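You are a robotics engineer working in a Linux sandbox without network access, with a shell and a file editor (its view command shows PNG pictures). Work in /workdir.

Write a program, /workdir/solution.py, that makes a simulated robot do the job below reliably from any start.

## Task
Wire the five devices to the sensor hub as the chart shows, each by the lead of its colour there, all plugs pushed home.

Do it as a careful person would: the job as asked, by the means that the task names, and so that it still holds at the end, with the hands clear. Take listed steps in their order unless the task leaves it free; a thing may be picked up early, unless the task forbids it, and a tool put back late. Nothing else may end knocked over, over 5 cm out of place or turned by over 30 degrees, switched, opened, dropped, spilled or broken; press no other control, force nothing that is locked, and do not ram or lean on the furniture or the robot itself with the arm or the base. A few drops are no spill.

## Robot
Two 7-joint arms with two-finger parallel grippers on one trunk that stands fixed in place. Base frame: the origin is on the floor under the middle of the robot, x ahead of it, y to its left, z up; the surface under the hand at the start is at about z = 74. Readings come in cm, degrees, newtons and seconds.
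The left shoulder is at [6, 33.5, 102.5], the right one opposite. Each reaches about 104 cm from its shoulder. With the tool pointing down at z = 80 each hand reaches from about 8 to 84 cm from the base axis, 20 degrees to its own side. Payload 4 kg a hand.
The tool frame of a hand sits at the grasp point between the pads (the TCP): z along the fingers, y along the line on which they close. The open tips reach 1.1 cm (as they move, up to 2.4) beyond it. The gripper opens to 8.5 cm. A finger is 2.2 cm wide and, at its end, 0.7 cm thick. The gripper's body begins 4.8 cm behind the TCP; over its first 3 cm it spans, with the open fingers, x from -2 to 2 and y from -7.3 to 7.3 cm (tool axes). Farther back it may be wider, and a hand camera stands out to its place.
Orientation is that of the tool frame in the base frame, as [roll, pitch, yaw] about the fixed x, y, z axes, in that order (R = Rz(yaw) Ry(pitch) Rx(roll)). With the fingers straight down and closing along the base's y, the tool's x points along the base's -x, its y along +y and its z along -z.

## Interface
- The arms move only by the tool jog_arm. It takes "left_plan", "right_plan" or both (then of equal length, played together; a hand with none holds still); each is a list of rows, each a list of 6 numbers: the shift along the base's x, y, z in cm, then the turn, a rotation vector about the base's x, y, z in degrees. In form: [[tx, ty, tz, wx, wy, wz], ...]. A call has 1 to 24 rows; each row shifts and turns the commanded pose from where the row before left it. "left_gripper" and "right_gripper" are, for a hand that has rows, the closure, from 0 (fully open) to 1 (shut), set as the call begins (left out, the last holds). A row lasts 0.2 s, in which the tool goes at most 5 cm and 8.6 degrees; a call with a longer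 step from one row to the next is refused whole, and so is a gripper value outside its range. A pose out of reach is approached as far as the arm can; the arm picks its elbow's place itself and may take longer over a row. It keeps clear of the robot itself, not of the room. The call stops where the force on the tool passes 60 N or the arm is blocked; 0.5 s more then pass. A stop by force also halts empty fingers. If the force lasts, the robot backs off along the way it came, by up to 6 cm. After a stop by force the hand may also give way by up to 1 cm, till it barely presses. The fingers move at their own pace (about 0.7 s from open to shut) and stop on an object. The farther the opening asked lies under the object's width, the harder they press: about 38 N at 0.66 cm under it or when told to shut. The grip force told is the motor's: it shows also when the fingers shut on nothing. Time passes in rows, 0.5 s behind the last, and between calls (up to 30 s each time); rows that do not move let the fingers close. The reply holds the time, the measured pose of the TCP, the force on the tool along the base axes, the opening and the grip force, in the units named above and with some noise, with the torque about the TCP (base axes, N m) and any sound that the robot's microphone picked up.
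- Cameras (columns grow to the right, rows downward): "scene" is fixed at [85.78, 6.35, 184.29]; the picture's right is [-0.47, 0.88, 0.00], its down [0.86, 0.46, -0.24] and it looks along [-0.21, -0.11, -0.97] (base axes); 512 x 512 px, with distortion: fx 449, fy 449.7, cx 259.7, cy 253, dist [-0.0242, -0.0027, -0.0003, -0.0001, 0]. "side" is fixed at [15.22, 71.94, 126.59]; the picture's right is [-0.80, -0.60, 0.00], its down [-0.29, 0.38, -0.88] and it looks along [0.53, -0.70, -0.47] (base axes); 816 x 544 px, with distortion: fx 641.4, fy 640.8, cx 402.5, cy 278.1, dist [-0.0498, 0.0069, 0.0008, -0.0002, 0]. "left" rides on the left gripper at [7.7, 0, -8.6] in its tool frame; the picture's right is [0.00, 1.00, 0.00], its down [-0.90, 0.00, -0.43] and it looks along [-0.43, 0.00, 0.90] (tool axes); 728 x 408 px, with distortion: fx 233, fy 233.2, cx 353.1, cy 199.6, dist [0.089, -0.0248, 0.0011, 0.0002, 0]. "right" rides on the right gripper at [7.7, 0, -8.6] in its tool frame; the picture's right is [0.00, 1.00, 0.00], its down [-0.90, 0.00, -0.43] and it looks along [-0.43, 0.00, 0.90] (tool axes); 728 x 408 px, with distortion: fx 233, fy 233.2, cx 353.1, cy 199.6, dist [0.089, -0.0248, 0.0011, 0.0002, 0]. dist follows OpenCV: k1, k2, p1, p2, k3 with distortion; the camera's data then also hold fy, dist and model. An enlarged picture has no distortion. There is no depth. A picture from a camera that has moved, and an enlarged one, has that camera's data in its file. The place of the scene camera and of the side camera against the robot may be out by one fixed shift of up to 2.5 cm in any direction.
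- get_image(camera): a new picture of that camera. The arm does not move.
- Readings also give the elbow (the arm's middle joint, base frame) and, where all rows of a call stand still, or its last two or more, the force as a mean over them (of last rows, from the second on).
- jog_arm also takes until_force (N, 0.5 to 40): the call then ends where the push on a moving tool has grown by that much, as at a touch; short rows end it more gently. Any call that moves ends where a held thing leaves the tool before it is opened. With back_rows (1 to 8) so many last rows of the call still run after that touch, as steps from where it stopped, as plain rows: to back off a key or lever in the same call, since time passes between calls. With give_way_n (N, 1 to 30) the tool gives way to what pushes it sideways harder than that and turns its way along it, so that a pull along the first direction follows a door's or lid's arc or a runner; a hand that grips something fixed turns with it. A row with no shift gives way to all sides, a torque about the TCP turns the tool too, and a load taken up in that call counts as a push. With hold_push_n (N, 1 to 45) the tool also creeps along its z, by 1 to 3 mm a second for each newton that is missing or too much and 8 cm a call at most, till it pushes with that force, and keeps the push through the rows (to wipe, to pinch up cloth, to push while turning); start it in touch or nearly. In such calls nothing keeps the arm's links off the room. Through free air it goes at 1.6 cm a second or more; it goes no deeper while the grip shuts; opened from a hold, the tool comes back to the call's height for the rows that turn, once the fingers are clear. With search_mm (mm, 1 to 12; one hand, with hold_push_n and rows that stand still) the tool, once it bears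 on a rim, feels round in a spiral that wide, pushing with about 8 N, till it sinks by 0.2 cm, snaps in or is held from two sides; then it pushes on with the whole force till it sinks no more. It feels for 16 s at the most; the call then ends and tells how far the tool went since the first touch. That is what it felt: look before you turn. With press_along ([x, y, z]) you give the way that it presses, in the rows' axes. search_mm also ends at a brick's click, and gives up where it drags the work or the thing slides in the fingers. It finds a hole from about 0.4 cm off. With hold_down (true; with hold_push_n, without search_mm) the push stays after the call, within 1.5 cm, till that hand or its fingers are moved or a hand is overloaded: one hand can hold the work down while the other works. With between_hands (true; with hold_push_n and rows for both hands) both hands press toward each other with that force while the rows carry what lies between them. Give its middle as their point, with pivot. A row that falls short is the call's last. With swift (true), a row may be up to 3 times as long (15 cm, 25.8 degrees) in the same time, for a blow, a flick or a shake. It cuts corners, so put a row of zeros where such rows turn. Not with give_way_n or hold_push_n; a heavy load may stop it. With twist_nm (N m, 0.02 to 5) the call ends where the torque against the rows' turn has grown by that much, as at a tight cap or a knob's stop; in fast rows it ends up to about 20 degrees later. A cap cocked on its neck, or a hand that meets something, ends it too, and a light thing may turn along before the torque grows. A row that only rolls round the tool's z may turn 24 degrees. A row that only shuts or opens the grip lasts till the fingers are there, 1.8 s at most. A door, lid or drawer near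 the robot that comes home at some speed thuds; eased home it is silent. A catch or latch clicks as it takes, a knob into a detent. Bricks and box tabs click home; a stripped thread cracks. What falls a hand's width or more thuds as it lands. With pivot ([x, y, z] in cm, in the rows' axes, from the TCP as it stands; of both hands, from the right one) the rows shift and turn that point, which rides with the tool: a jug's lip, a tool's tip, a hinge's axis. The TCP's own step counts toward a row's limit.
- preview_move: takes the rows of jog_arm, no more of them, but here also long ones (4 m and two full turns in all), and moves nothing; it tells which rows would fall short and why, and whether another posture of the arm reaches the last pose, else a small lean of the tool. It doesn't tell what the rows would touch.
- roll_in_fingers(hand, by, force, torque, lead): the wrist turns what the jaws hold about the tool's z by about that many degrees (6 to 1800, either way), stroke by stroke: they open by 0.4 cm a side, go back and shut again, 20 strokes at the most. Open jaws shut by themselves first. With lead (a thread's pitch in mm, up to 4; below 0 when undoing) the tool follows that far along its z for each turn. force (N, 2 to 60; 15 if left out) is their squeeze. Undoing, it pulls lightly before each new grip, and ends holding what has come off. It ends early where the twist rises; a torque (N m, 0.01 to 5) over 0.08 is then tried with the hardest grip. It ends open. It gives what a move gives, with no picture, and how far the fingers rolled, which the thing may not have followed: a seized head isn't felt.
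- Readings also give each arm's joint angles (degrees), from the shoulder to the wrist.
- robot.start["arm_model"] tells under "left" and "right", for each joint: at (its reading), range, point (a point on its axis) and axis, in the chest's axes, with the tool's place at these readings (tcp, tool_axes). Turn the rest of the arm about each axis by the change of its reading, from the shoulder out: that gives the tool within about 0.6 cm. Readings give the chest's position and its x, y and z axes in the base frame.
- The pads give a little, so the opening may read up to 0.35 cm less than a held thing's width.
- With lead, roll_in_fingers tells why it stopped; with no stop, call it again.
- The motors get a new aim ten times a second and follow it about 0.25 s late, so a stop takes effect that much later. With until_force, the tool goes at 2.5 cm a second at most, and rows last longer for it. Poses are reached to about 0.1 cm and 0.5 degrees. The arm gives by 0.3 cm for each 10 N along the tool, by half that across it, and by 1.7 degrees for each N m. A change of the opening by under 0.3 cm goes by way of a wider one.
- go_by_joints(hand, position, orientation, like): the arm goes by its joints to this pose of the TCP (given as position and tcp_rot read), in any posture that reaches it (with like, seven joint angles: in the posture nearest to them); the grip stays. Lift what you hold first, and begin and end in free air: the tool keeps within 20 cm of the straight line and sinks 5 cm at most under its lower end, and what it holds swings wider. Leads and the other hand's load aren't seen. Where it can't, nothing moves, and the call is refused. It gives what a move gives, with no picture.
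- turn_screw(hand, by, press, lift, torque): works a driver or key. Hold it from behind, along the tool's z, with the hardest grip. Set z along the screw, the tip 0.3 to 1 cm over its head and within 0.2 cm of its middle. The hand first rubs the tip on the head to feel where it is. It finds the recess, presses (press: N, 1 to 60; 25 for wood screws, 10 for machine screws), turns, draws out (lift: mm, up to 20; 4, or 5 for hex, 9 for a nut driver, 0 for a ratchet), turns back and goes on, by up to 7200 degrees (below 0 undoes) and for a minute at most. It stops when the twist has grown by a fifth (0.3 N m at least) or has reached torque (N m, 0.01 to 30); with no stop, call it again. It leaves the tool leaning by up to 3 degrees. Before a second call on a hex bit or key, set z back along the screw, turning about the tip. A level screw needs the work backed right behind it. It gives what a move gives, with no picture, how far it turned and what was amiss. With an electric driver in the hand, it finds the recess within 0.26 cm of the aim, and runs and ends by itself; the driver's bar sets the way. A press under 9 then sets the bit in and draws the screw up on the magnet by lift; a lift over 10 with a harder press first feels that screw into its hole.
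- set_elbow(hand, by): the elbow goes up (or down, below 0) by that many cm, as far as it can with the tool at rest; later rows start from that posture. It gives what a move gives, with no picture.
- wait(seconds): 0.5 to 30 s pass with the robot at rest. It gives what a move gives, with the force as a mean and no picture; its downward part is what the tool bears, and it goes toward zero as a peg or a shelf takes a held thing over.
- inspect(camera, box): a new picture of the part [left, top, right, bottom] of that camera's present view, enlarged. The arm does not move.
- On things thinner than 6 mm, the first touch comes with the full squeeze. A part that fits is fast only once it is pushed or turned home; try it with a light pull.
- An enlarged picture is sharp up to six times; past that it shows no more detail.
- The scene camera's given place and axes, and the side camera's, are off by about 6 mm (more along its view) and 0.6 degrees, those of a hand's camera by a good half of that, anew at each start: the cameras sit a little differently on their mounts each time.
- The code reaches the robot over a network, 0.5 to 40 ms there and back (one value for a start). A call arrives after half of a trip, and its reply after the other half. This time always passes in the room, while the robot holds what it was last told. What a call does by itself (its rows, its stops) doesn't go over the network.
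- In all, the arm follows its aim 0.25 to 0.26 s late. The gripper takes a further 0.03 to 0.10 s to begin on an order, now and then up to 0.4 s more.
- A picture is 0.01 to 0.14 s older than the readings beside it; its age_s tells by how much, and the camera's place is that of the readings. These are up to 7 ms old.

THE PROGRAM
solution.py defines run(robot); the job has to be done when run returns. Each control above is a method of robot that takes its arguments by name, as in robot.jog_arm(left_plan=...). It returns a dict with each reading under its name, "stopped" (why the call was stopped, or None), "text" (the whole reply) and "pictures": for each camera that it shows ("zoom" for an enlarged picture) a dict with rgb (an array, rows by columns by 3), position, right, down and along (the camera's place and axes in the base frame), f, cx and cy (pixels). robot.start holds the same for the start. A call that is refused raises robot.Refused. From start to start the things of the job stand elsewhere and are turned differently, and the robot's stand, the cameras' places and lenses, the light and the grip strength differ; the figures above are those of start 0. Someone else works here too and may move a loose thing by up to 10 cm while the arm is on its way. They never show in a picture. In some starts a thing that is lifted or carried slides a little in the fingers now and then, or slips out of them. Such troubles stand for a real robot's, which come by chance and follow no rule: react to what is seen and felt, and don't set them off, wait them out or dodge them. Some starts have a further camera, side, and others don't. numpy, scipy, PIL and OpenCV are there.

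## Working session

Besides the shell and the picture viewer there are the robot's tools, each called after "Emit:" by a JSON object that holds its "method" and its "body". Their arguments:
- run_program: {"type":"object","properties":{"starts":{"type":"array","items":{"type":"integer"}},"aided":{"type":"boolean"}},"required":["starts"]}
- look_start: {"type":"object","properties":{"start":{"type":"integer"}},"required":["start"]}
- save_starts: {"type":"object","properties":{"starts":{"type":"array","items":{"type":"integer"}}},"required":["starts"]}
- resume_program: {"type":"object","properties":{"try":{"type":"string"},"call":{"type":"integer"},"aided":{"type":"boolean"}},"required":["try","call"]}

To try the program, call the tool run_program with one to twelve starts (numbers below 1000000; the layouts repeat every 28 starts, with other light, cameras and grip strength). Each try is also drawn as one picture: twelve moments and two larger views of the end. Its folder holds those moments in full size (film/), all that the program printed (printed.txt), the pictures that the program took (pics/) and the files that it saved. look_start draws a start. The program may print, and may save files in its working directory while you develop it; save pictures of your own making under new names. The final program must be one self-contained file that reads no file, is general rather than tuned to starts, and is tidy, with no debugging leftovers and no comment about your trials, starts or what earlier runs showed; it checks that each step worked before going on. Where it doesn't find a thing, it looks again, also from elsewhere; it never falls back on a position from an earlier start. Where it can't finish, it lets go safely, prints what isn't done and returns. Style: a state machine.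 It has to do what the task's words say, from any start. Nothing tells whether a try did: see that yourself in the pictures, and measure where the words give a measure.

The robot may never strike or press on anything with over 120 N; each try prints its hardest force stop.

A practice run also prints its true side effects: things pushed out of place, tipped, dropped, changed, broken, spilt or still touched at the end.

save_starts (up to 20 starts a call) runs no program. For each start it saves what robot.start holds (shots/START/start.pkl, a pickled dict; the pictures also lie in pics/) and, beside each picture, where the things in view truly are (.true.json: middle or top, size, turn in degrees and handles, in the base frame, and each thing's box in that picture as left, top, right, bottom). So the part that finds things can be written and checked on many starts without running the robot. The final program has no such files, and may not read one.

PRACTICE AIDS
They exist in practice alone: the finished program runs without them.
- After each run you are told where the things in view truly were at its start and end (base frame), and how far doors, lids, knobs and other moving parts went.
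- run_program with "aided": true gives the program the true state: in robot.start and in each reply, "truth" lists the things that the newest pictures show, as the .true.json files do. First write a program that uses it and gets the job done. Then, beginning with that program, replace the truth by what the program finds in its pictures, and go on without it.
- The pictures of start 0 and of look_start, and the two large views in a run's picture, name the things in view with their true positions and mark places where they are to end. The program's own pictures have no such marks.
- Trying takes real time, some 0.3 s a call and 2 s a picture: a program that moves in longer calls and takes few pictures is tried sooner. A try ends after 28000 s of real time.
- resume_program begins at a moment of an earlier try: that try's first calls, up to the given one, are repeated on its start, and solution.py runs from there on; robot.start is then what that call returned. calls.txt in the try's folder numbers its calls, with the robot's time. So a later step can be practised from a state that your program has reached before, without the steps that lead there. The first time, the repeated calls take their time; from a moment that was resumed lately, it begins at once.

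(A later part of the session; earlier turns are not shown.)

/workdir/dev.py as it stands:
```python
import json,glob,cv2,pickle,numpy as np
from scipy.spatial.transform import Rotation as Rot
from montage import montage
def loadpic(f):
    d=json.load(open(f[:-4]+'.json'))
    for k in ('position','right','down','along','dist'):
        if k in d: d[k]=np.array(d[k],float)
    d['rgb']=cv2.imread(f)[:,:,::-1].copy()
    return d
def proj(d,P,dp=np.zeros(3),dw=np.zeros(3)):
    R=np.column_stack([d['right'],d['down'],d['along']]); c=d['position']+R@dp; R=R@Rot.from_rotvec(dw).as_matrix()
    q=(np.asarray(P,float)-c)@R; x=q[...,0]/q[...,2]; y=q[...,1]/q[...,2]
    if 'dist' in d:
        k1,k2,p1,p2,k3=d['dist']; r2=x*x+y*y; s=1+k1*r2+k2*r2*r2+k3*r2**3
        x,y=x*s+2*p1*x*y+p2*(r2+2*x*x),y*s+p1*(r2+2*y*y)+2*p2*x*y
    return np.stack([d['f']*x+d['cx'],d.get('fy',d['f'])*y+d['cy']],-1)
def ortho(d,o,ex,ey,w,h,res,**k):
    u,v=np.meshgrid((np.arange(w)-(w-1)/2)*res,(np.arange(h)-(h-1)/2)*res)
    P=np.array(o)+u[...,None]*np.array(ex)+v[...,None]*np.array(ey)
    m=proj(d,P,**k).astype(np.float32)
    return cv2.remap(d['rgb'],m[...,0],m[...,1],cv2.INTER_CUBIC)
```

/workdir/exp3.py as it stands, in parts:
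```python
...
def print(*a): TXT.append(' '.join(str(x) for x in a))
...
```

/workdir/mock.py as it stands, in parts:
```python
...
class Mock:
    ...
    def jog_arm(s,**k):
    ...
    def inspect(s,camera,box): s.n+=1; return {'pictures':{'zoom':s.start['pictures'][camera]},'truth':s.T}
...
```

View /workdir/runs/012_start15/film.png

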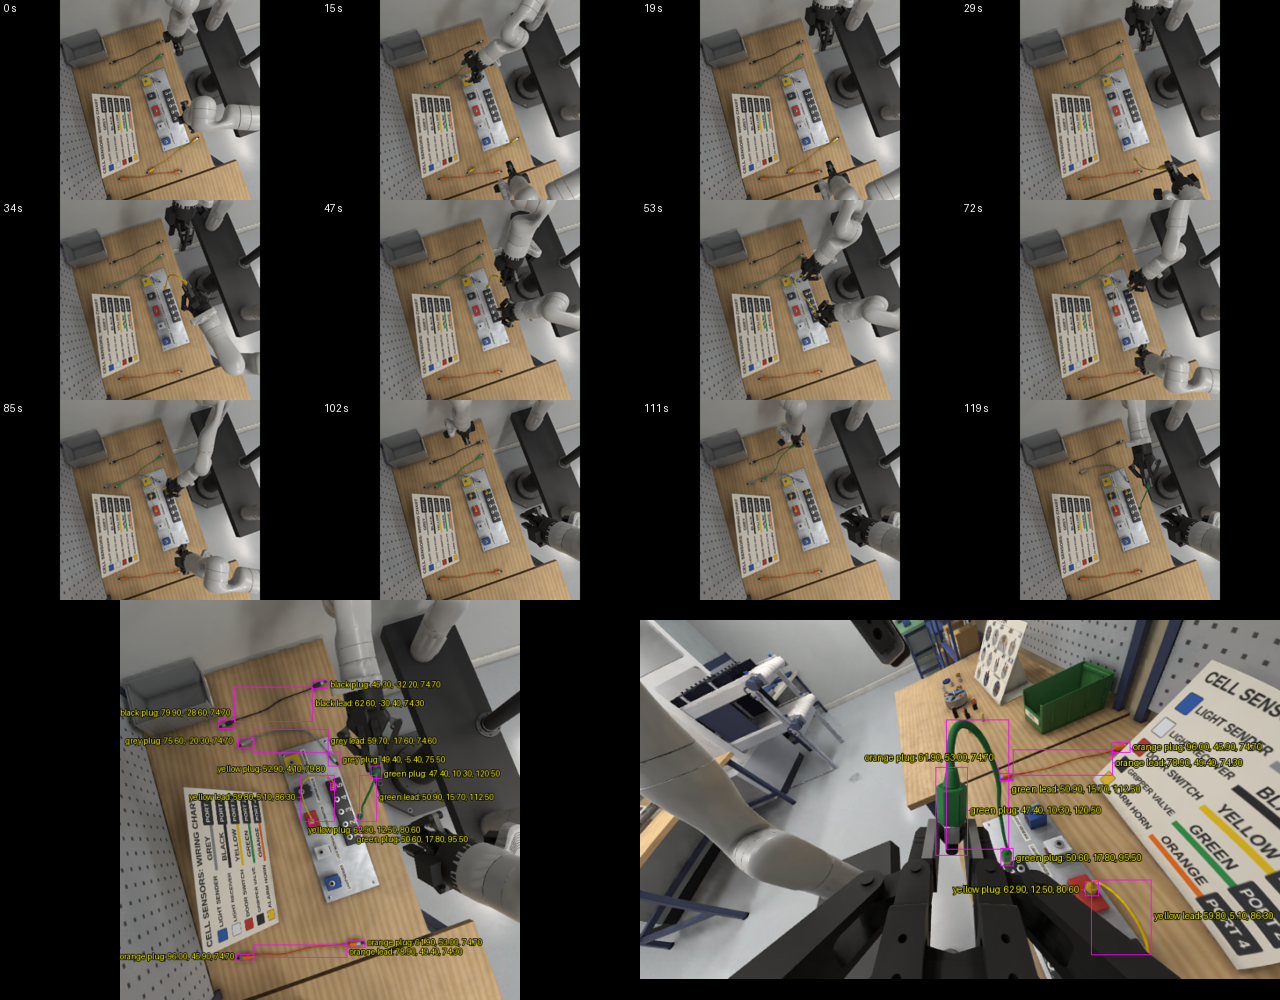

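```bash
cd /workdir && cat > data.py <<'E'
import pickle,numpy as np,cv2,glob
M={}; exec(open('src/a_head.py').read()+open('src/b_arm.py').read()+open('src/c_view.py').read(),M); globals().update({k:v for k,v in M.items() if not k.startswith('__')})
def log(run): return pickle.load(open('runs/%s/log.pkl'%run,'rb'))
def sheet(ims,cols,out='v/a.png',size=None,labels=None):
    if size is None: size=ims[0].shape[1::-1]
    T=[]
    for i,im in enumerate(ims):
        im=np.asarray(im); im=np.dstack([im]*3) if im.ndim==2 else im
        s=min(size[0]/im.shape[1],size[1]/im.shape[0]); t=np.zeros((size[1],size[0],3),np.uint8); r=cv2.resize(np.clip(im,0,255).astype(np.uint8),(max(1,int(im.shape[1]*s)),max(1,int(im.shape[0]*s))),interpolation=cv2.INTER_AREA if s<1 else cv2.INTER_LINEAR); t[:r.shape[0],:r.shape[1]]=r
        if labels: cv2.putText(t,str(labels[i]),(3,13),0,.45,(0,0,0),3); cv2.putText(t,str(labels[i]),(3,13),0,.45,(255,255,0),1)
        T.append(t)
    while len(T)%cols: T.append(T[0]*0)
    cv2.imwrite(out,np.vstack([np.hstack(T[i:i+cols]) for i in range(0,len(T),cols)])[...,::-1])
E
python3 - <<'E'
from data import *
L=log('012_start0')
print([(e['n'],e['tag'],e['cam'],e['pic']['rgb'].shape[:2]) for e in L[:45]])
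S=[e for e in L if e['col']=='black']
sheet([e['pic']['rgb'] for e in S],4,size=(480,270),labels=['%s %s'%(e['tag'],e['cam']) for e in S])
E
```

```text
[(2, 'survey0', 'left', (408, 728)), (3, 'hub0', 'left', (409, 728)), (4, 'survey0', 'right', (408, 728)), (5, 'hub0', 'right', (409, 728)), (7, 'survey1', 'left', (408, 728)), (8, 'hub1', 'left', (409, 728)), (9, 'survey1', 'right', (408, 728)), (10, 'hub1', 'right', (409, 728)), (12, 'survey2', 'left', (408, 728)), (13, 'hub2', 'left', (409, 728)), (14, 'survey2', 'right', (408, 728)), (15, 'hub2', 'right', (409, 728)), (17, 'chart', 'left', (408, 728)), (18, 'chartzoom', 'left', (409, 728)), (19, 'chart', 'right', (408, 728)), (20, 'chartzoom', 'right', (409, 728)), (23, 'scan', 'left', (408, 728)), (24, 'scene', 'scene', (512, 512)), (26, 'hover', 'left', (408, 728)), (27, 'lying', 'left', (409, 728)), (29, 'lying2', 'left', (409, 728)), (36, 'offer', 'left', (409, 728)), (37, 'offer', 'right', (409, 728)), (40, 'cage', 'right', (409, 728)), (46, 'hang', 'right', (409, 728)), (47, 'hang', 'left', (409, 728)), (49, 'cage', 'left', (409, 728)), (54, 'held', 'left', (409, 728)), (57, 'over', 'left', (409, 728)), (61, 'seated', 'left', (409, 728)), (66, 'held', 'right', (409, 728)), (69, 'over', 'right', (409, 728)), (73, 'seated', 'right', (409, 728)), (76, 'after', 'left', (409, 728)), (77, 'after', 'right', (409, 728)), (80, 'scan', 'right', (408, 728)), (81, 'scene', 'scene', (512, 512)), (83, 'hover', 'right', (408, 728)), (84, 'lying', 'right', (409, 728)), (86, 'lying2', 'right', (409, 728)), (93, 'offer', 'right', (409, 728)), (94, 'offer', 'left', (409, 728)), (97, 'cage', 'left', (409, 728)), (103, 'hang', 'left', (409, 728)), (104, 'hang', 'right', (409, 728))]
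```

View /workdir/v/a.png

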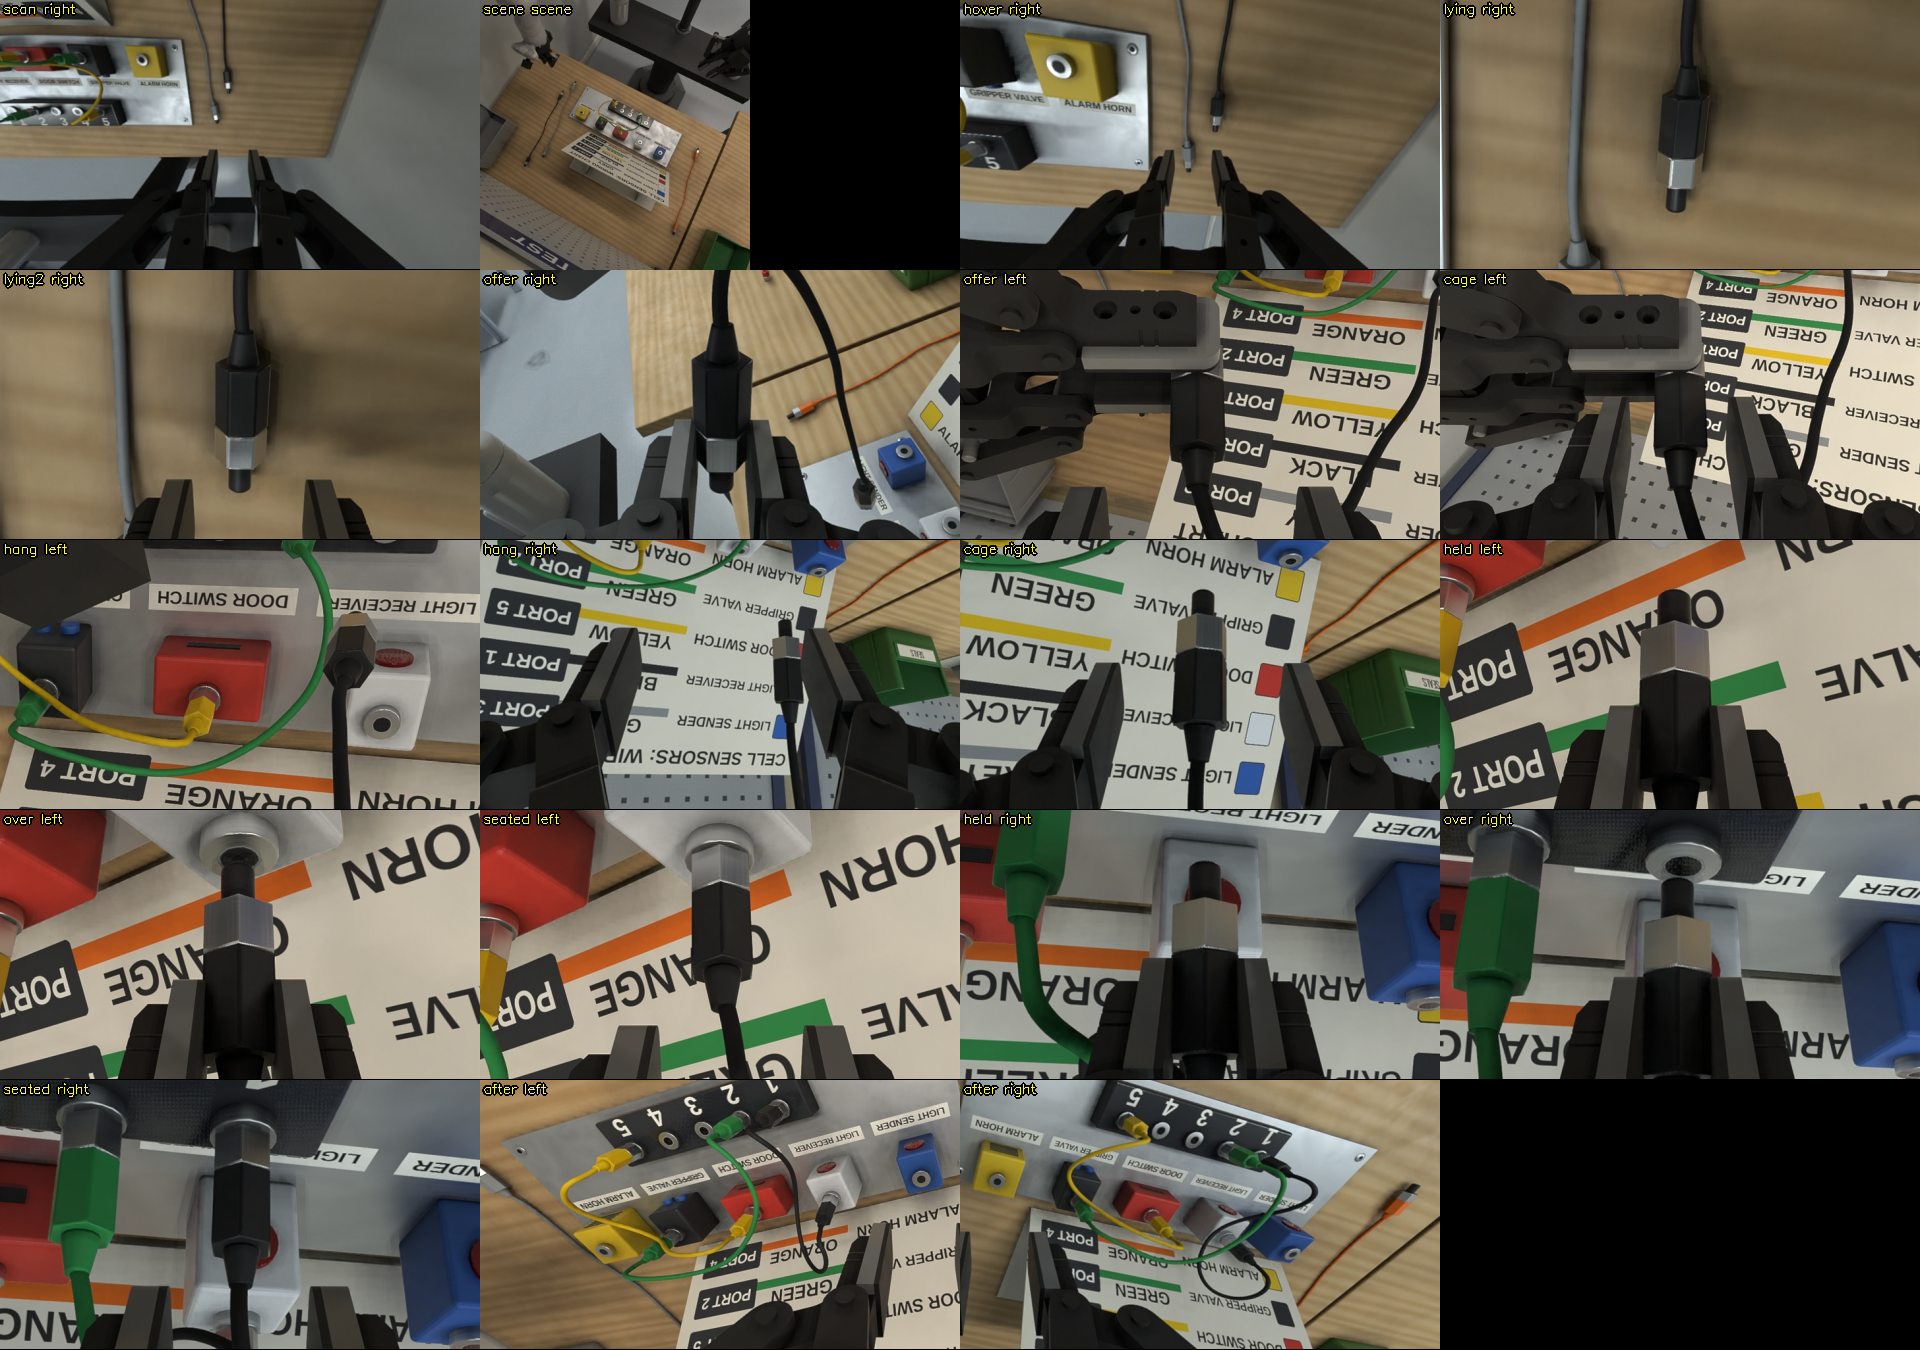

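```bash
cd /workdir && cat > solution.py <<'E'
import numpy as np
def run(robot):
    h='right'; az=np.radians(35); H=np.array([np.cos(az),np.sin(az),0])
    def j(tag,rows,**k):
        r=robot.jog_arm(right_plan=[[float(x) for x in row] for row in rows],**k)
        print(tag,r['t'],r[h+'_position'],r[h+'_tcp_rot'],r[h+'_opening'],r[h+'_wrist_force'],r[h+'_ft_torque'],[l[:60] for l in r['text'].split('\n') if 'heard' in l or 'went' in l],(r['stopped'] or '')[30:70]); return r
    Z=[0]*6
    r=j('still',[Z]*2)
    for lean in (0.0,0.3):
        r=j('touch',[[0,0,-.25,0,0,0]]*6,until_force=5)
        r=j('still',[Z]*3)
        d=-lean*H+[0,0,-1]; d/=np.linalg.norm(d)
        for n in (12,16,20):
            r=j('push %.1f %d'%(lean,n),[Z]*6,hold_push_n=n,press_along=d.tolist())
            if 'snap' in r['text']: break
            r=j('still',[Z]*2)
        r=j('up',[[0,0,.4,0,0,0]]*4)
E
```

```text
(no output)
```

Emit:
{"method": "resume_program", "body": {"try": "012_start4", "call": 117}}

```text
start 4: the program ran to its end; ended at 175 s after 19 calls; force stops 0; side effects: sw green lead a is still touched; sw green lead b is still touched; picture: runs/013_start4/film.png
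truly, at the start (base frame, cm): grey lead middle [71.4, -18.8, 74.3]; grey plug middle [54.1, -20.4, 74.7], turned -170.0 degrees; grey plug middle [88.7, -16.9, 74.7], turned -153.0 degrees; black lead middle [82.0, -29.8, 74.3]; black plug middle [65.5, -35.5, 74.7], turned -147.0 degrees; black plug middle [98.4, -24.2, 74.7], turned -145.0 degrees; yellow lead middle [77.3, 36.9, 74.3]; yellow plug middle [59.9, 37.0, 74.7], turned -168.0 degrees; yellow plug middle [94.7, 36.7, 74.7], turned -159.0 degrees; green lead middle [67.5, -29.8, 74.3]; green plug middle [50.1, -29.7, 74.7], turned -169.0 degrees; green plug middle [84.9, -30.0, 74.8], turned 1.0 degrees; orange lead middle [75.4, 43.8, 74.3]; orange plug middle [58.0, 44.0, 74.7], turned -169.0 degrees; orange plug middle [92.8, 43.5, 74.7], turned -159.0 degrees
truly, at the end (base frame, cm): grey lead middle [71.4, -18.8, 74.3]; grey plug middle [54.1, -20.4, 74.7], turned -170.0 degrees; grey plug middle [88.7, -16.9, 74.7], turned -153.0 degrees; black lead middle [81.3, -29.4, 74.3]; black plug middle [65.0, -35.5, 74.7], turned -134.0 degrees; black plug middle [98.0, -24.3, 74.7], turned -142.0 degrees; yellow lead middle [65.1, -0.4, 82.9]; yellow plug middle [57.8, -1.0, 79.9], turned -80.0 degrees; yellow plug middle [67.9, 7.5, 80.7], turned -34.0 degrees; green lead middle [64.9, 6.5, 94.0]; green plug middle [58.9, 13.2, 95.8], turned 70.0 degrees; green plug middle [67.9, -2.5, 81.7], turned 5.0 degrees; orange lead middle [75.4, 43.8, 74.3]; orange plug middle [58.0, 44.0, 74.7], turned -169.0 degrees; orange plug middle [92.8, 43.5, 74.7], turned -159.0 degrees; wiring chart middle [88.7, 9.0, 87.3], turned -81.0 degrees
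still 151.4 [67.28, -3.09, 85.14] [-179.7, 36.6, -144.9] 1.47 [-0.2, -0.2, 0.4] [-0.01, 0.0, -0.01] [] 
touch 152.8 [67.28, -3.1, 84.65] [-179.7, 36.6, -144.9] 1.47 [-0.1, 0.1, -0.5] [-0.01, 0.01, -0.01] []  the force on the tool changed by as muc
still 153.9 [67.32, -3.07, 84.64] [-179.7, 36.6, -144.9] 1.47 [-0.2, 0.2, 0.6] [-0.02, -0.03, -0.01] [] 
push 0.0 12 155.7 [67.32, -2.9, 83.91] [-179.7, 37.1, -144.7] 1.52 [-2.7, 0.4, 10.5] [0.02, 0.04, 0.0] [] 
still 156.6 [67.32, -2.9, 83.91] [-179.7, 37.1, -144.7] 1.52 [-2.8, 0.5, 10.4] [0.04, 0.04, 0.0] [] 
push 0.0 16 158.3 [67.29, -2.9, 83.83] [-179.5, 37.2, -144.6] 1.49 [-3.5, -0.9, 16.6] [-0.1, 0.06, 0.02] [] 
still 159.3 [67.29, -2.9, 83.83] [-179.4, 37.2, -144.6] 1.49 [-4.1, -1.8, 17.1] [-0.07, 0.03, 0.03] [] 
push 0.0 20 161.0 [67.29, -2.9, 83.82] [-179.4, 37.3, -144.6] 1.49 [-5.0, -2.6, 20.5] [-0.12, 0.06, 0.02] [] 
still 161.9 [67.29, -2.9, 83.82] [-179.4, 37.3, -144.5] 1.49 [-4.6, -1.9, 21.1] [-0.13, 0.05, 0.0] [] 
up 163.3 [67.33, -2.9, 83.9] [-179.7, 37.1, -144.5] 1.49 [-0.1, 2.3, -1.6] [0.1, -0.06, 0.03] [] 
touch 164.5 [67.32, -2.91, 83.89] [-179.8, 37.3, -144.5] 1.49 [-0.2, 1.6, 0.5] [0.09, 0.0, 0.01] []  the force on the tool changed by as muc
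still 165.6 [67.35, -2.89, 83.9] [-179.7, 36.9, -144.8] 1.49 [0.0, 2.6, 0.5] [0.14, -0.07, 0.07] [] 
push 0.3 12 167.3 [67.29, -2.93, 83.89] [-179.6, 37.7, -144.7] 1.49 [0.1, 3.8, 12.2] [0.21, -0.09, 0.01] [] 
still 168.3 [67.29, -2.93, 83.89] [-179.6, 37.7, -144.7] 1.56 [1.1, 3.5, 12.7] [0.26, -0.1, 0.03] [] 
push 0.3 16 170.0 [67.23, -2.92, 83.81] [-179.2, 38.0, -144.4] 1.48 [0.3, 4.2, 15.2] [0.17, -0.18, 0.01] [] 
still 170.9 [67.25, -2.94, 83.81] [-179.5, 38.0, -144.4] 1.48 [1.2, 3.8, 15.1] [0.13, -0.25, 0.05] [] 
push 0.3 20 172.7 [67.23, -2.96, 83.8] [-179.6, 38.4, -144.4] 1.48 [1.4, 5.7, 20.8] [0.16, -0.3, 0.02] [] 
still 173.6 [67.22, -2.97, 83.8] [-179.6, 38.4, -144.4] 1.48 [1.1, 3.8, 20.2] [0.18, -0.3, 0.02] [] 
up 174.9 [67.25, -2.95, 83.97] [179.9, 37.9, -144.9] 1.48 [6.5, 7.3, 1.6] [0.37, -0.32, 0.07] []
```

```bash
cd /workdir && python3 - <<'E'
from data import *
I=[];T=[]
for k in (4,16,22,12):
    L=log('012_start%d'%k)
    for tag,col in (('after','yellow'),('held','green'),('over','green')):
        e=[e for e in L if e['col']==col and e['tag']==tag and e['cam']=='right'][0]; I.append(e['pic']['rgb']); T.append('%d %s'%(k,tag))
sheet(I,3,size=(600,337),labels=T)
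E
```

```text
(no output)
```

View /workdir/v/a.png

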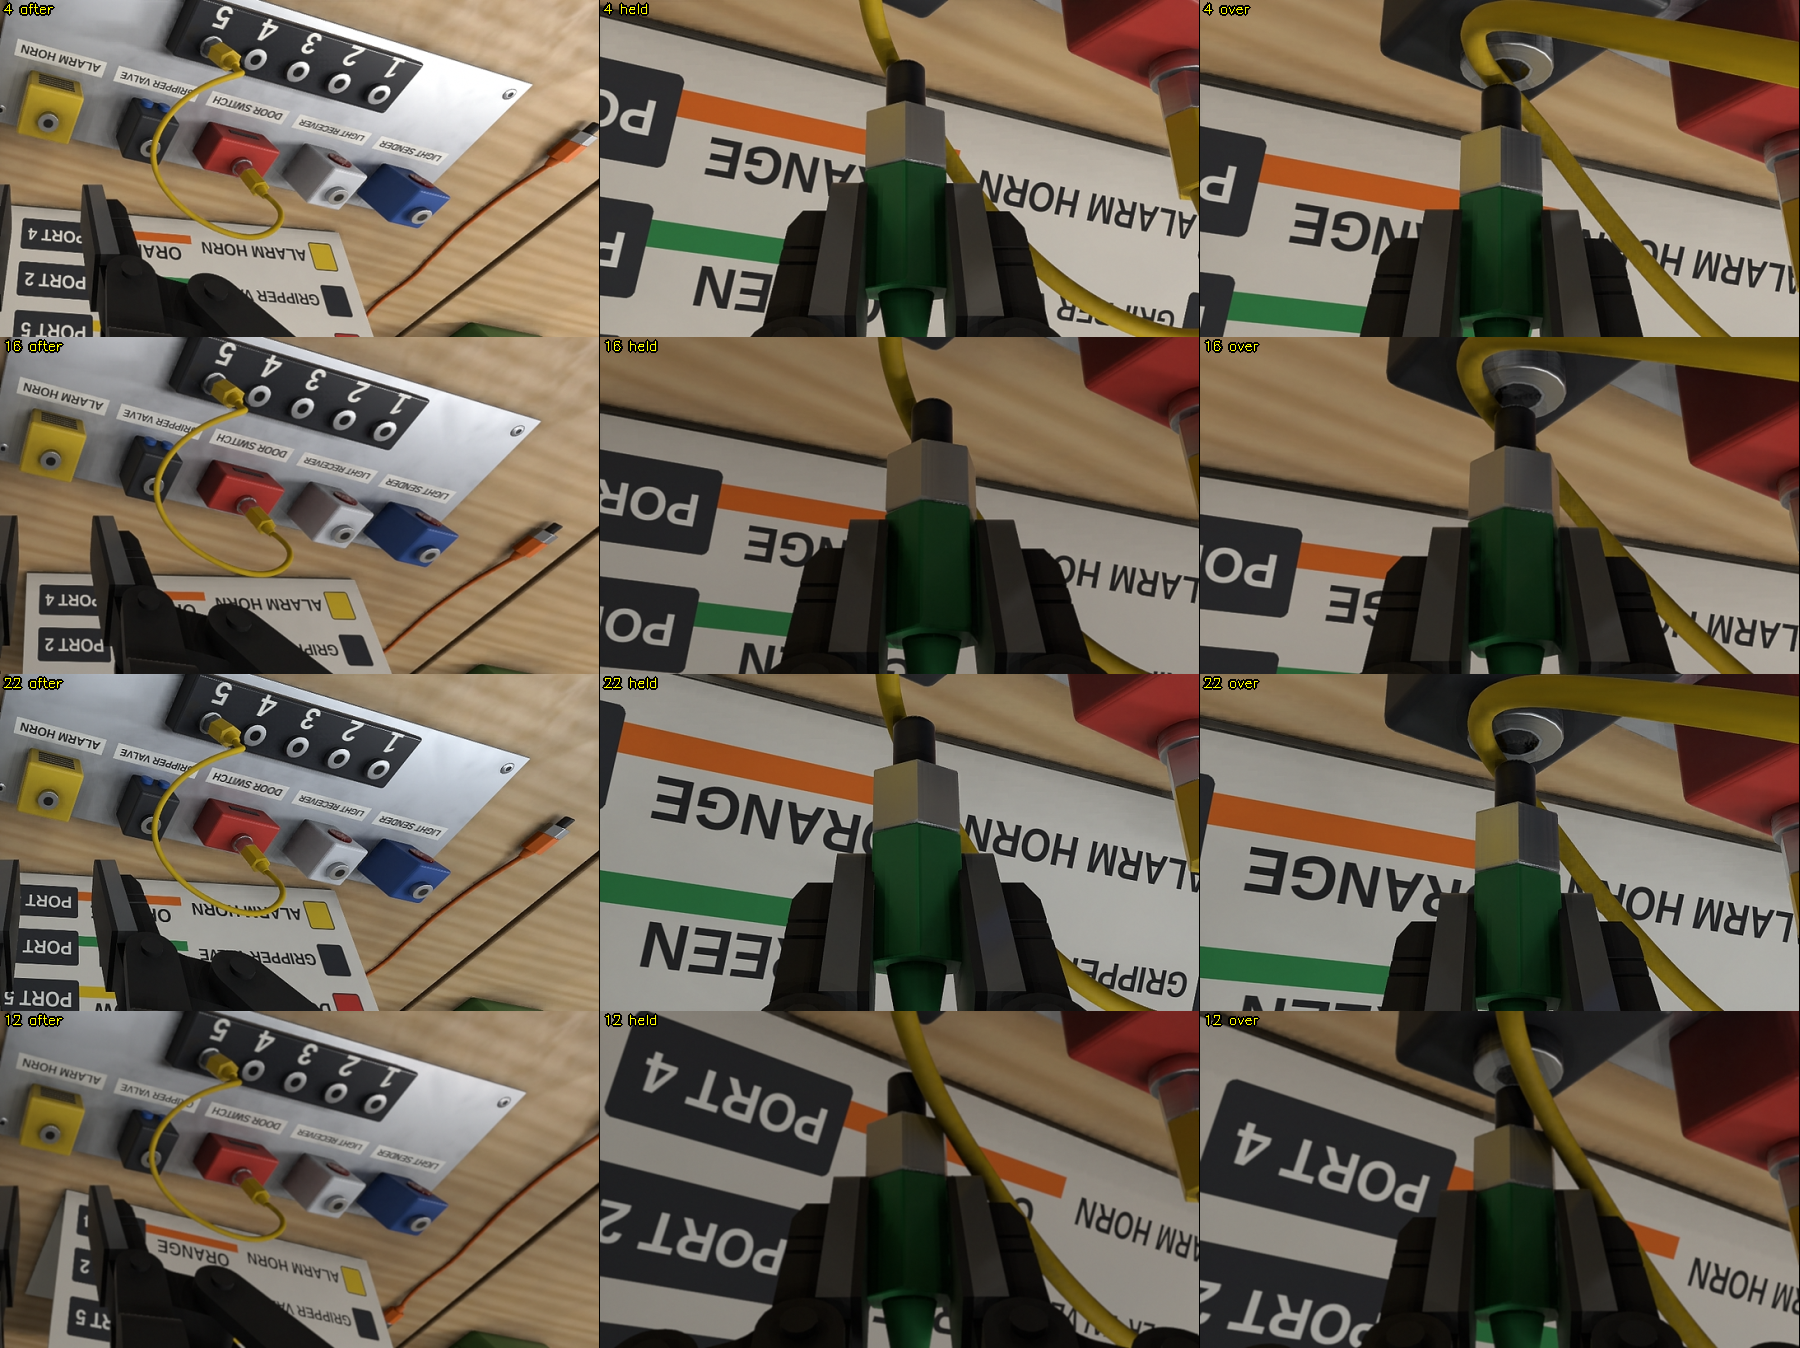

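```bash
cd /workdir && cat > solution.py <<'E'
import numpy as np
def run(robot):
    h='right'; az=np.radians(35); H=np.array([np.cos(az),np.sin(az),0])
    def j(tag,rows,**k):
        r=robot.jog_arm(right_plan=[[float(x) for x in row] for row in rows],**k)
        print(tag,r['t'],r[h+'_position'],r[h+'_opening'],r[h+'_wrist_force'],[l[:60] for l in r['text'].split('\n') if 'heard' in l or 'went' in l],(r['stopped'] or '')[30:70]); return r
    Z=[0]*6
    def pic(): robot.inspect(camera=h,box=[270,40,440,240])
    r=j('still',[Z]*2); p0=np.array(r[h+'_position'])
    def go(tag,p,n=1):
        nonlocal r
        d=(p-np.array(r[h+'_position']))/n; r=j(tag,[[*d,0,0,0]]*n)
    r=j('search',[Z]*4,hold_push_n=12,search_mm=5,press_along=[0,0,-1]); pic()
    go('up',p0+[0,0,-.15],2); go('up',p0+[0,0,-.15]); pic()
    for rad in (2.0,3.0):
        t=np.linspace(0,1,25); P=np.c_[np.cos(t*3*np.pi),np.sin(t*3*np.pi)]*rad*np.clip(np.minimum(t*5,(1-t)*12),0,1)[:,None]
        r=j('circle',[[*d,0,0,0,0] for d in np.diff(P,axis=0)]); go('back',p0+[0,0,-.15]); pic()
        r=j('push',[Z]*10,hold_push_n=16,press_along=[0,0,-1]); pic()
        if 'snap' in r['text']: break
        go('up',p0+[0,0,-.15],2); go('up',p0+[0,0,-.15]);go('up',p0+[0,0,-.15])
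E
```

```text
(no output)
```

Emit:
{"method": "resume_program", "body": {"try": "012_start4", "call": 117}}

```text
start 4: the program ran to its end; ended at 166 s after 11 calls; force stops 0; side effects: sw green lead a is still touched; sw green lead b is still touched; sw yellow lead is still touched; picture: runs/014_start4/film.png
truly, at the start (base frame, cm): grey lead middle [71.4, -18.8, 74.3]; grey plug middle [54.1, -20.4, 74.7], turned -170.0 degrees; grey plug middle [88.7, -16.9, 74.7], turned -153.0 degrees; black lead middle [82.0, -29.8, 74.3]; black plug middle [65.5, -35.5, 74.7], turned -147.0 degrees; black plug middle [98.4, -24.2, 74.7], turned -145.0 degrees; yellow lead middle [77.3, 36.9, 74.3]; yellow plug middle [59.9, 37.0, 74.7], turned -168.0 degrees; yellow plug middle [94.7, 36.7, 74.7], turned -159.0 degrees; green lead middle [67.5, -29.8, 74.3]; green plug middle [50.1, -29.7, 74.7], turned -169.0 degrees; green plug middle [84.9, -30.0, 74.8], turned 1.0 degrees; orange lead middle [75.4, 43.8, 74.3]; orange plug middle [58.0, 44.0, 74.7], turned -169.0 degrees; orange plug middle [92.8, 43.5, 74.7], turned -159.0 degrees
truly, at the end (base frame, cm): grey lead middle [71.4, -18.8, 74.3]; grey plug middle [54.1, -20.4, 74.7], turned -170.0 degrees; grey plug middle [88.7, -16.9, 74.7], turned -153.0 degrees; black lead middle [81.3, -29.4, 74.3]; black plug middle [65.0, -35.5, 74.7], turned -134.0 degrees; black plug middle [98.0, -24.3, 74.7], turned -142.0 degrees; yellow lead middle [65.3, -0.5, 83.3]; yellow plug middle [58.0, -1.0, 79.9], turned -80.0 degrees; yellow plug middle [67.9, 7.5, 80.7], turned -34.0 degrees; green lead middle [64.8, 6.4, 93.7]; green plug middle [58.9, 13.2, 95.8], turned 70.0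 degrees; green plug middle [67.9, -2.5, 81.2], turned 5.0 degrees; orange lead middle [75.4, 43.8, 74.3]; orange plug middle [58.0, 44.0, 74.7], turned -169.0 degrees; orange plug middle [92.8, 43.5, 74.7], turned -159.0 degrees; wiring chart middle [88.7, 9.0, 87.3], turned -81.0 degrees
still 151.4 [67.29, -3.08, 85.16] 1.45 [0.3, 0.1, -0.8] [] 
search 155.8 [67.28, -2.94, 83.87] 1.45 [0.6, 0.2, 0.5] ['the right tool went since the first touch: [0.01, 0.17, -0.7']  it sank and bears again, or is held fro
up 156.9 [67.35, -3.08, 85.0] 1.45 [-0.2, -0.2, 0.0] [] 
up 157.7 [67.26, -3.07, 84.98] 1.45 [-0.4, -0.4, -0.5] [] 
circle 163.1 [67.35, -3.08, 85.11] 1.52 [-0.2, -0.3, -0.6] [] 
back 163.8 [67.22, -3.14, 84.99] 1.52 [0.4, 0.1, -0.6] [] 
push 166.4 [67.25, -2.94, 83.45] 1.52 [-3.4, -2.3, 14.6] ['heard: snap']
```

```bash
cd /workdir
cat ba0.py ba1.py t_hub.py; python3 - <<'E'
from data import *
L=log('012_start12')
S=[e for e in L if e['col']=='']
sheet([e['pic']['rgb'] for e in S],4,size=(480,270),labels=['%s %s'%(e['tag'],e['cam']) for e in S])
E
```

```text
from dev import *
from scipy.optimize import least_squares
fs=sorted(glob.glob('runs/004_start0/pics/*left.png'))[-6:]
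D=[loadpic(f) for f in fs]
obs={0:{0:(328,203),1:(288,203),2:(247,203),3:(203,203),4:(159,203),5:(440,300),6:(344,300),8:(150,301),9:(49,302)},
1:{0:(471,205),1:(429,205),2:(388,205),3:(348,205),4:(307,205),5:(594,310),7:(386,296),8:(294,299)},
2:{0:(372,235),1:(355,206),2:(336,175),3:(316,142),4:(294,106),5:(349,356),6:(306,293),7:(261,220),8:(198,141),9:(122,40)},
3:{0:(386,147),1:(366,181),2:(348,211),3:(331,239),4:(315,266),5:(552,90),6:(480,184),7:(421,254),8:(377,320)},
4:{0:(407,125),1:(367,125),2:(328,125),3:(289,125),4:(248,124),5:(516,220),6:(420,220),7:(330,216),8:(239,219),9:(143,218)},
5:{0:(422,274),1:(371,274),2:(320,274)}}
def fit(obs):
    def res(x):
        P=x[6:].reshape(-1,3); r=[]
        for i,o in obs.items():
            for k,uv in o.items(): r+=list(proj(D[i],P[k],x[:3],x[3:6])-uv)
        return np.r_[r,x[:3]/0.4*0.2,x[3:6]/0.006*0.2]
    x0=np.r_[np.zeros(6),np.array([[55,7.2-3.6*i,77.5] for i in range(5)]+[[63,18-9*i,79] for i in range(5)]).ravel()]
    s=least_squares(res,x0,loss='soft_l1'); print(np.sqrt(np.mean(s.fun**2)),s.x[:3].round(2),np.degrees(s.x[3:6]).round(2)); return s.x
x=fit(obs)
for it in range(3):
    P=x[6:].reshape(-1,3); tiles=[]
    for i,o in obs.items():
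        for k in o:
            t=ortho(D[i],P[k],[1,0,0],[0,1,0],81,81,0.03,dp=x[:3],dw=x[3:6]); g=t.astype(np.float32).mean(2)
            gx=cv2.Sobel(g,cv2.CV_32F,1,0);gy=cv2.Sobel(g,cv2.CV_32F,0,1)
            u,v=np.meshgrid(np.arange(-22,23),np.arange(-22,23)); r=np.hypot(u,v)+1e-6; w=np.exp(-((r*0.03-0.42)/0.05)**2).astype(np.float32)
            m=np.hypot(gx,gy)+20
            sc=cv2.filter2D(gx/np.sqrt(m),-1,(w*u/r).astype(np.float32))+cv2.filter2D(gy/np.sqrt(m),-1,(w*v/r).astype(np.float32))
            sc=cv2.resize(sc[30:51,30:51],(210,210),interpolation=cv2.INTER_CUBIC); a,b=np.unravel_index(sc.argmax(),sc.shape)
            o[k]=proj(D[i],P[k]+np.array([b-104.5,a-104.5,0])*0.003,x[:3],x[3:6]); tiles.append(t[:,:,::-1])
    x=fit(obs)
P=x[6:].reshape(-1,3); print(P.round(2)); print(np.diff(P,axis=0).round(2))
cv2.imwrite('v/a.png',montage(tiles,13,1.3))
np.save('ba0.npy',x)
from dev import *
from scipy.optimize import least_squares
np.set_printoptions(suppress=True,precision=2)
fs=sorted(glob.glob('runs/004_start0/pics/*left.png'))[-6:]+['runs/003_start0/pics/%s_left.png'%k for k in ('000','010','015','012')]+['runs/005_start0/pics/032_left.png']
D=[loadpic(f) for f in fs]
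vis=[[0,1,2,3,4,5,6,8,9],[0,1,2,3,4,5,7,8],range(10),range(9),range(10),[0,1,2],[0,1,2,3,4,5,6,7,8],[0,1,2,3,4,6,7,9],[0,1,2,3,4,5,6,7,8,9],[0,1,2,3,4],[6,7,9]]
x=np.load('ba0.npy'); obs={i:{k:None for k in v} for i,v in enumerate(vis)}
def fit(x0):
    def res(x):
        P=x[6:].reshape(-1,3); r=[]
        for i,o in obs.items():
            for k,uv in o.items(): r+=list(proj(D[i],P[k],x[:3],x[3:6])-uv)
        return np.r_[r,x[:3]/0.5*0.1,x[3:6]/0.006*0.1]
    s=least_squares(res,x0,loss='soft_l1',f_scale=0.2); print(np.sqrt(np.mean(s.fun**2)),s.x[:3].round(2),np.degrees(s.x[3:6]).round(2)); return s.x
for it in range(4):
    P=x[6:].reshape(-1,3); tiles=[]
    for i,o in obs.items():
        for k in o:
            t=ortho(D[i],P[k],[1,0,0],[0,1,0],101,101,0.03,dp=x[:3],dw=x[3:6]); g=t.astype(np.float32).mean(2)
            gx=cv2.Sobel(g,cv2.CV_32F,1,0);gy=cv2.Sobel(g,cv2.CV_32F,0,1)
            u,v=np.meshgrid(np.arange(-22,23),np.arange(-22,23)); r=np.hypot(u,v)+1e-6; w=np.exp(-((r*0.03-0.45)/0.05)**2).astype(np.float32)
            m=np.hypot(gx,gy)+20
            sc=cv2.filter2D(gx/np.sqrt(m),-1,(w*u/r).astype(np.float32))+cv2.filter2D(gy/np.sqrt(m),-1,(w*v/r).astype(np.float32))
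            sc=cv2.resize(sc[20:81,20:81],(610,610),interpolation=cv2.INTER_CUBIC); a,b=np.unravel_index(sc.argmax(),sc.shape)
            o[k]=proj(D[i],P[k]+np.array([b-304.5,a-304.5,0])*0.003,x[:3],x[3:6]); tiles.append(t[:,:,::-1])
    x=fit(x)
P=x[6:].reshape(-1,3); print(P.round(2))
cv2.imwrite('v/a.png',montage(tiles,14,0.8))
np.save('ba1.npy',x)
from dev import *
import time
from base import pj
def flat(d,o,ex,ey,w,h,res):
    return ortho(d,o,ex,ey,w,h,res)
def find_hub(d):
    res=0.15; best=(-1,)
    g=ortho(d,[55,0,78.3],[1,0,0],[0,1,0],int(60/res),int(80/res),res).astype(np.float32).mean(2)
    u,v=np.meshgrid(np.arange(-20,21)*res,np.arange(-75,76)*res)
    for yaw in np.arange(-24,25,1.5):
        c,s=np.cos(np.radians(yaw)),np.sin(np.radians(yaw))
        u,v=np.meshgrid(np.arange(-40,41)*res,np.arange(-75,76)*res)
        a,b=c*u+s*v,-s*u+c*v
        r=np.hypot(a,(b+2.1)%4.2-2.1); m=(abs(b)<10.3)&(abs(a)<1.3)
        t=((r>0.45)&(r<0.95))*1.0; t=cv2.GaussianBlur(t,(0,0),0.8); t=(t-t[m].mean())*m
        m=m.astype(np.float32); n=m.sum()
        g2=np.sqrt(g)
        num=cv2.filter2D(g2,-1,t.astype(np.float32)); s1=cv2.filter2D(g2,-1,m); s2=cv2.filter2D(g2*g2,-1,m)
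        sc=num/np.sqrt((s2-s1*s1/n+0.1*n)*(t*t).sum())
        i,j=np.unravel_index(sc.argmax(),sc.shape)
        if sc[i,j]>best[0]: best=(sc[i,j],55+(j-(g.shape[1]-1)/2)*res,(i-(g.shape[0]-1)/2)*res,yaw)
    return best
out=[]
for k in range(28):
    s=pickle.load(open('shots/%d/start.pkl'%k,'rb')); t=time.time()
    r=[find_hub(s['pictures'][h]) for h in ('left','right')]
    T=json.load(open('shots/%d/pics/000_scene.true.json'%k)); T=T['things'] if isinstance(T,dict) else T
    print(k,np.round(r,2).tolist(),'%.1f'%(time.time()-t),sorted({round(t['centre'][2],1) for t in T if 'plug' in t['name']}))
    out.append(max(r))
np.save('hubs.npy',out)
```

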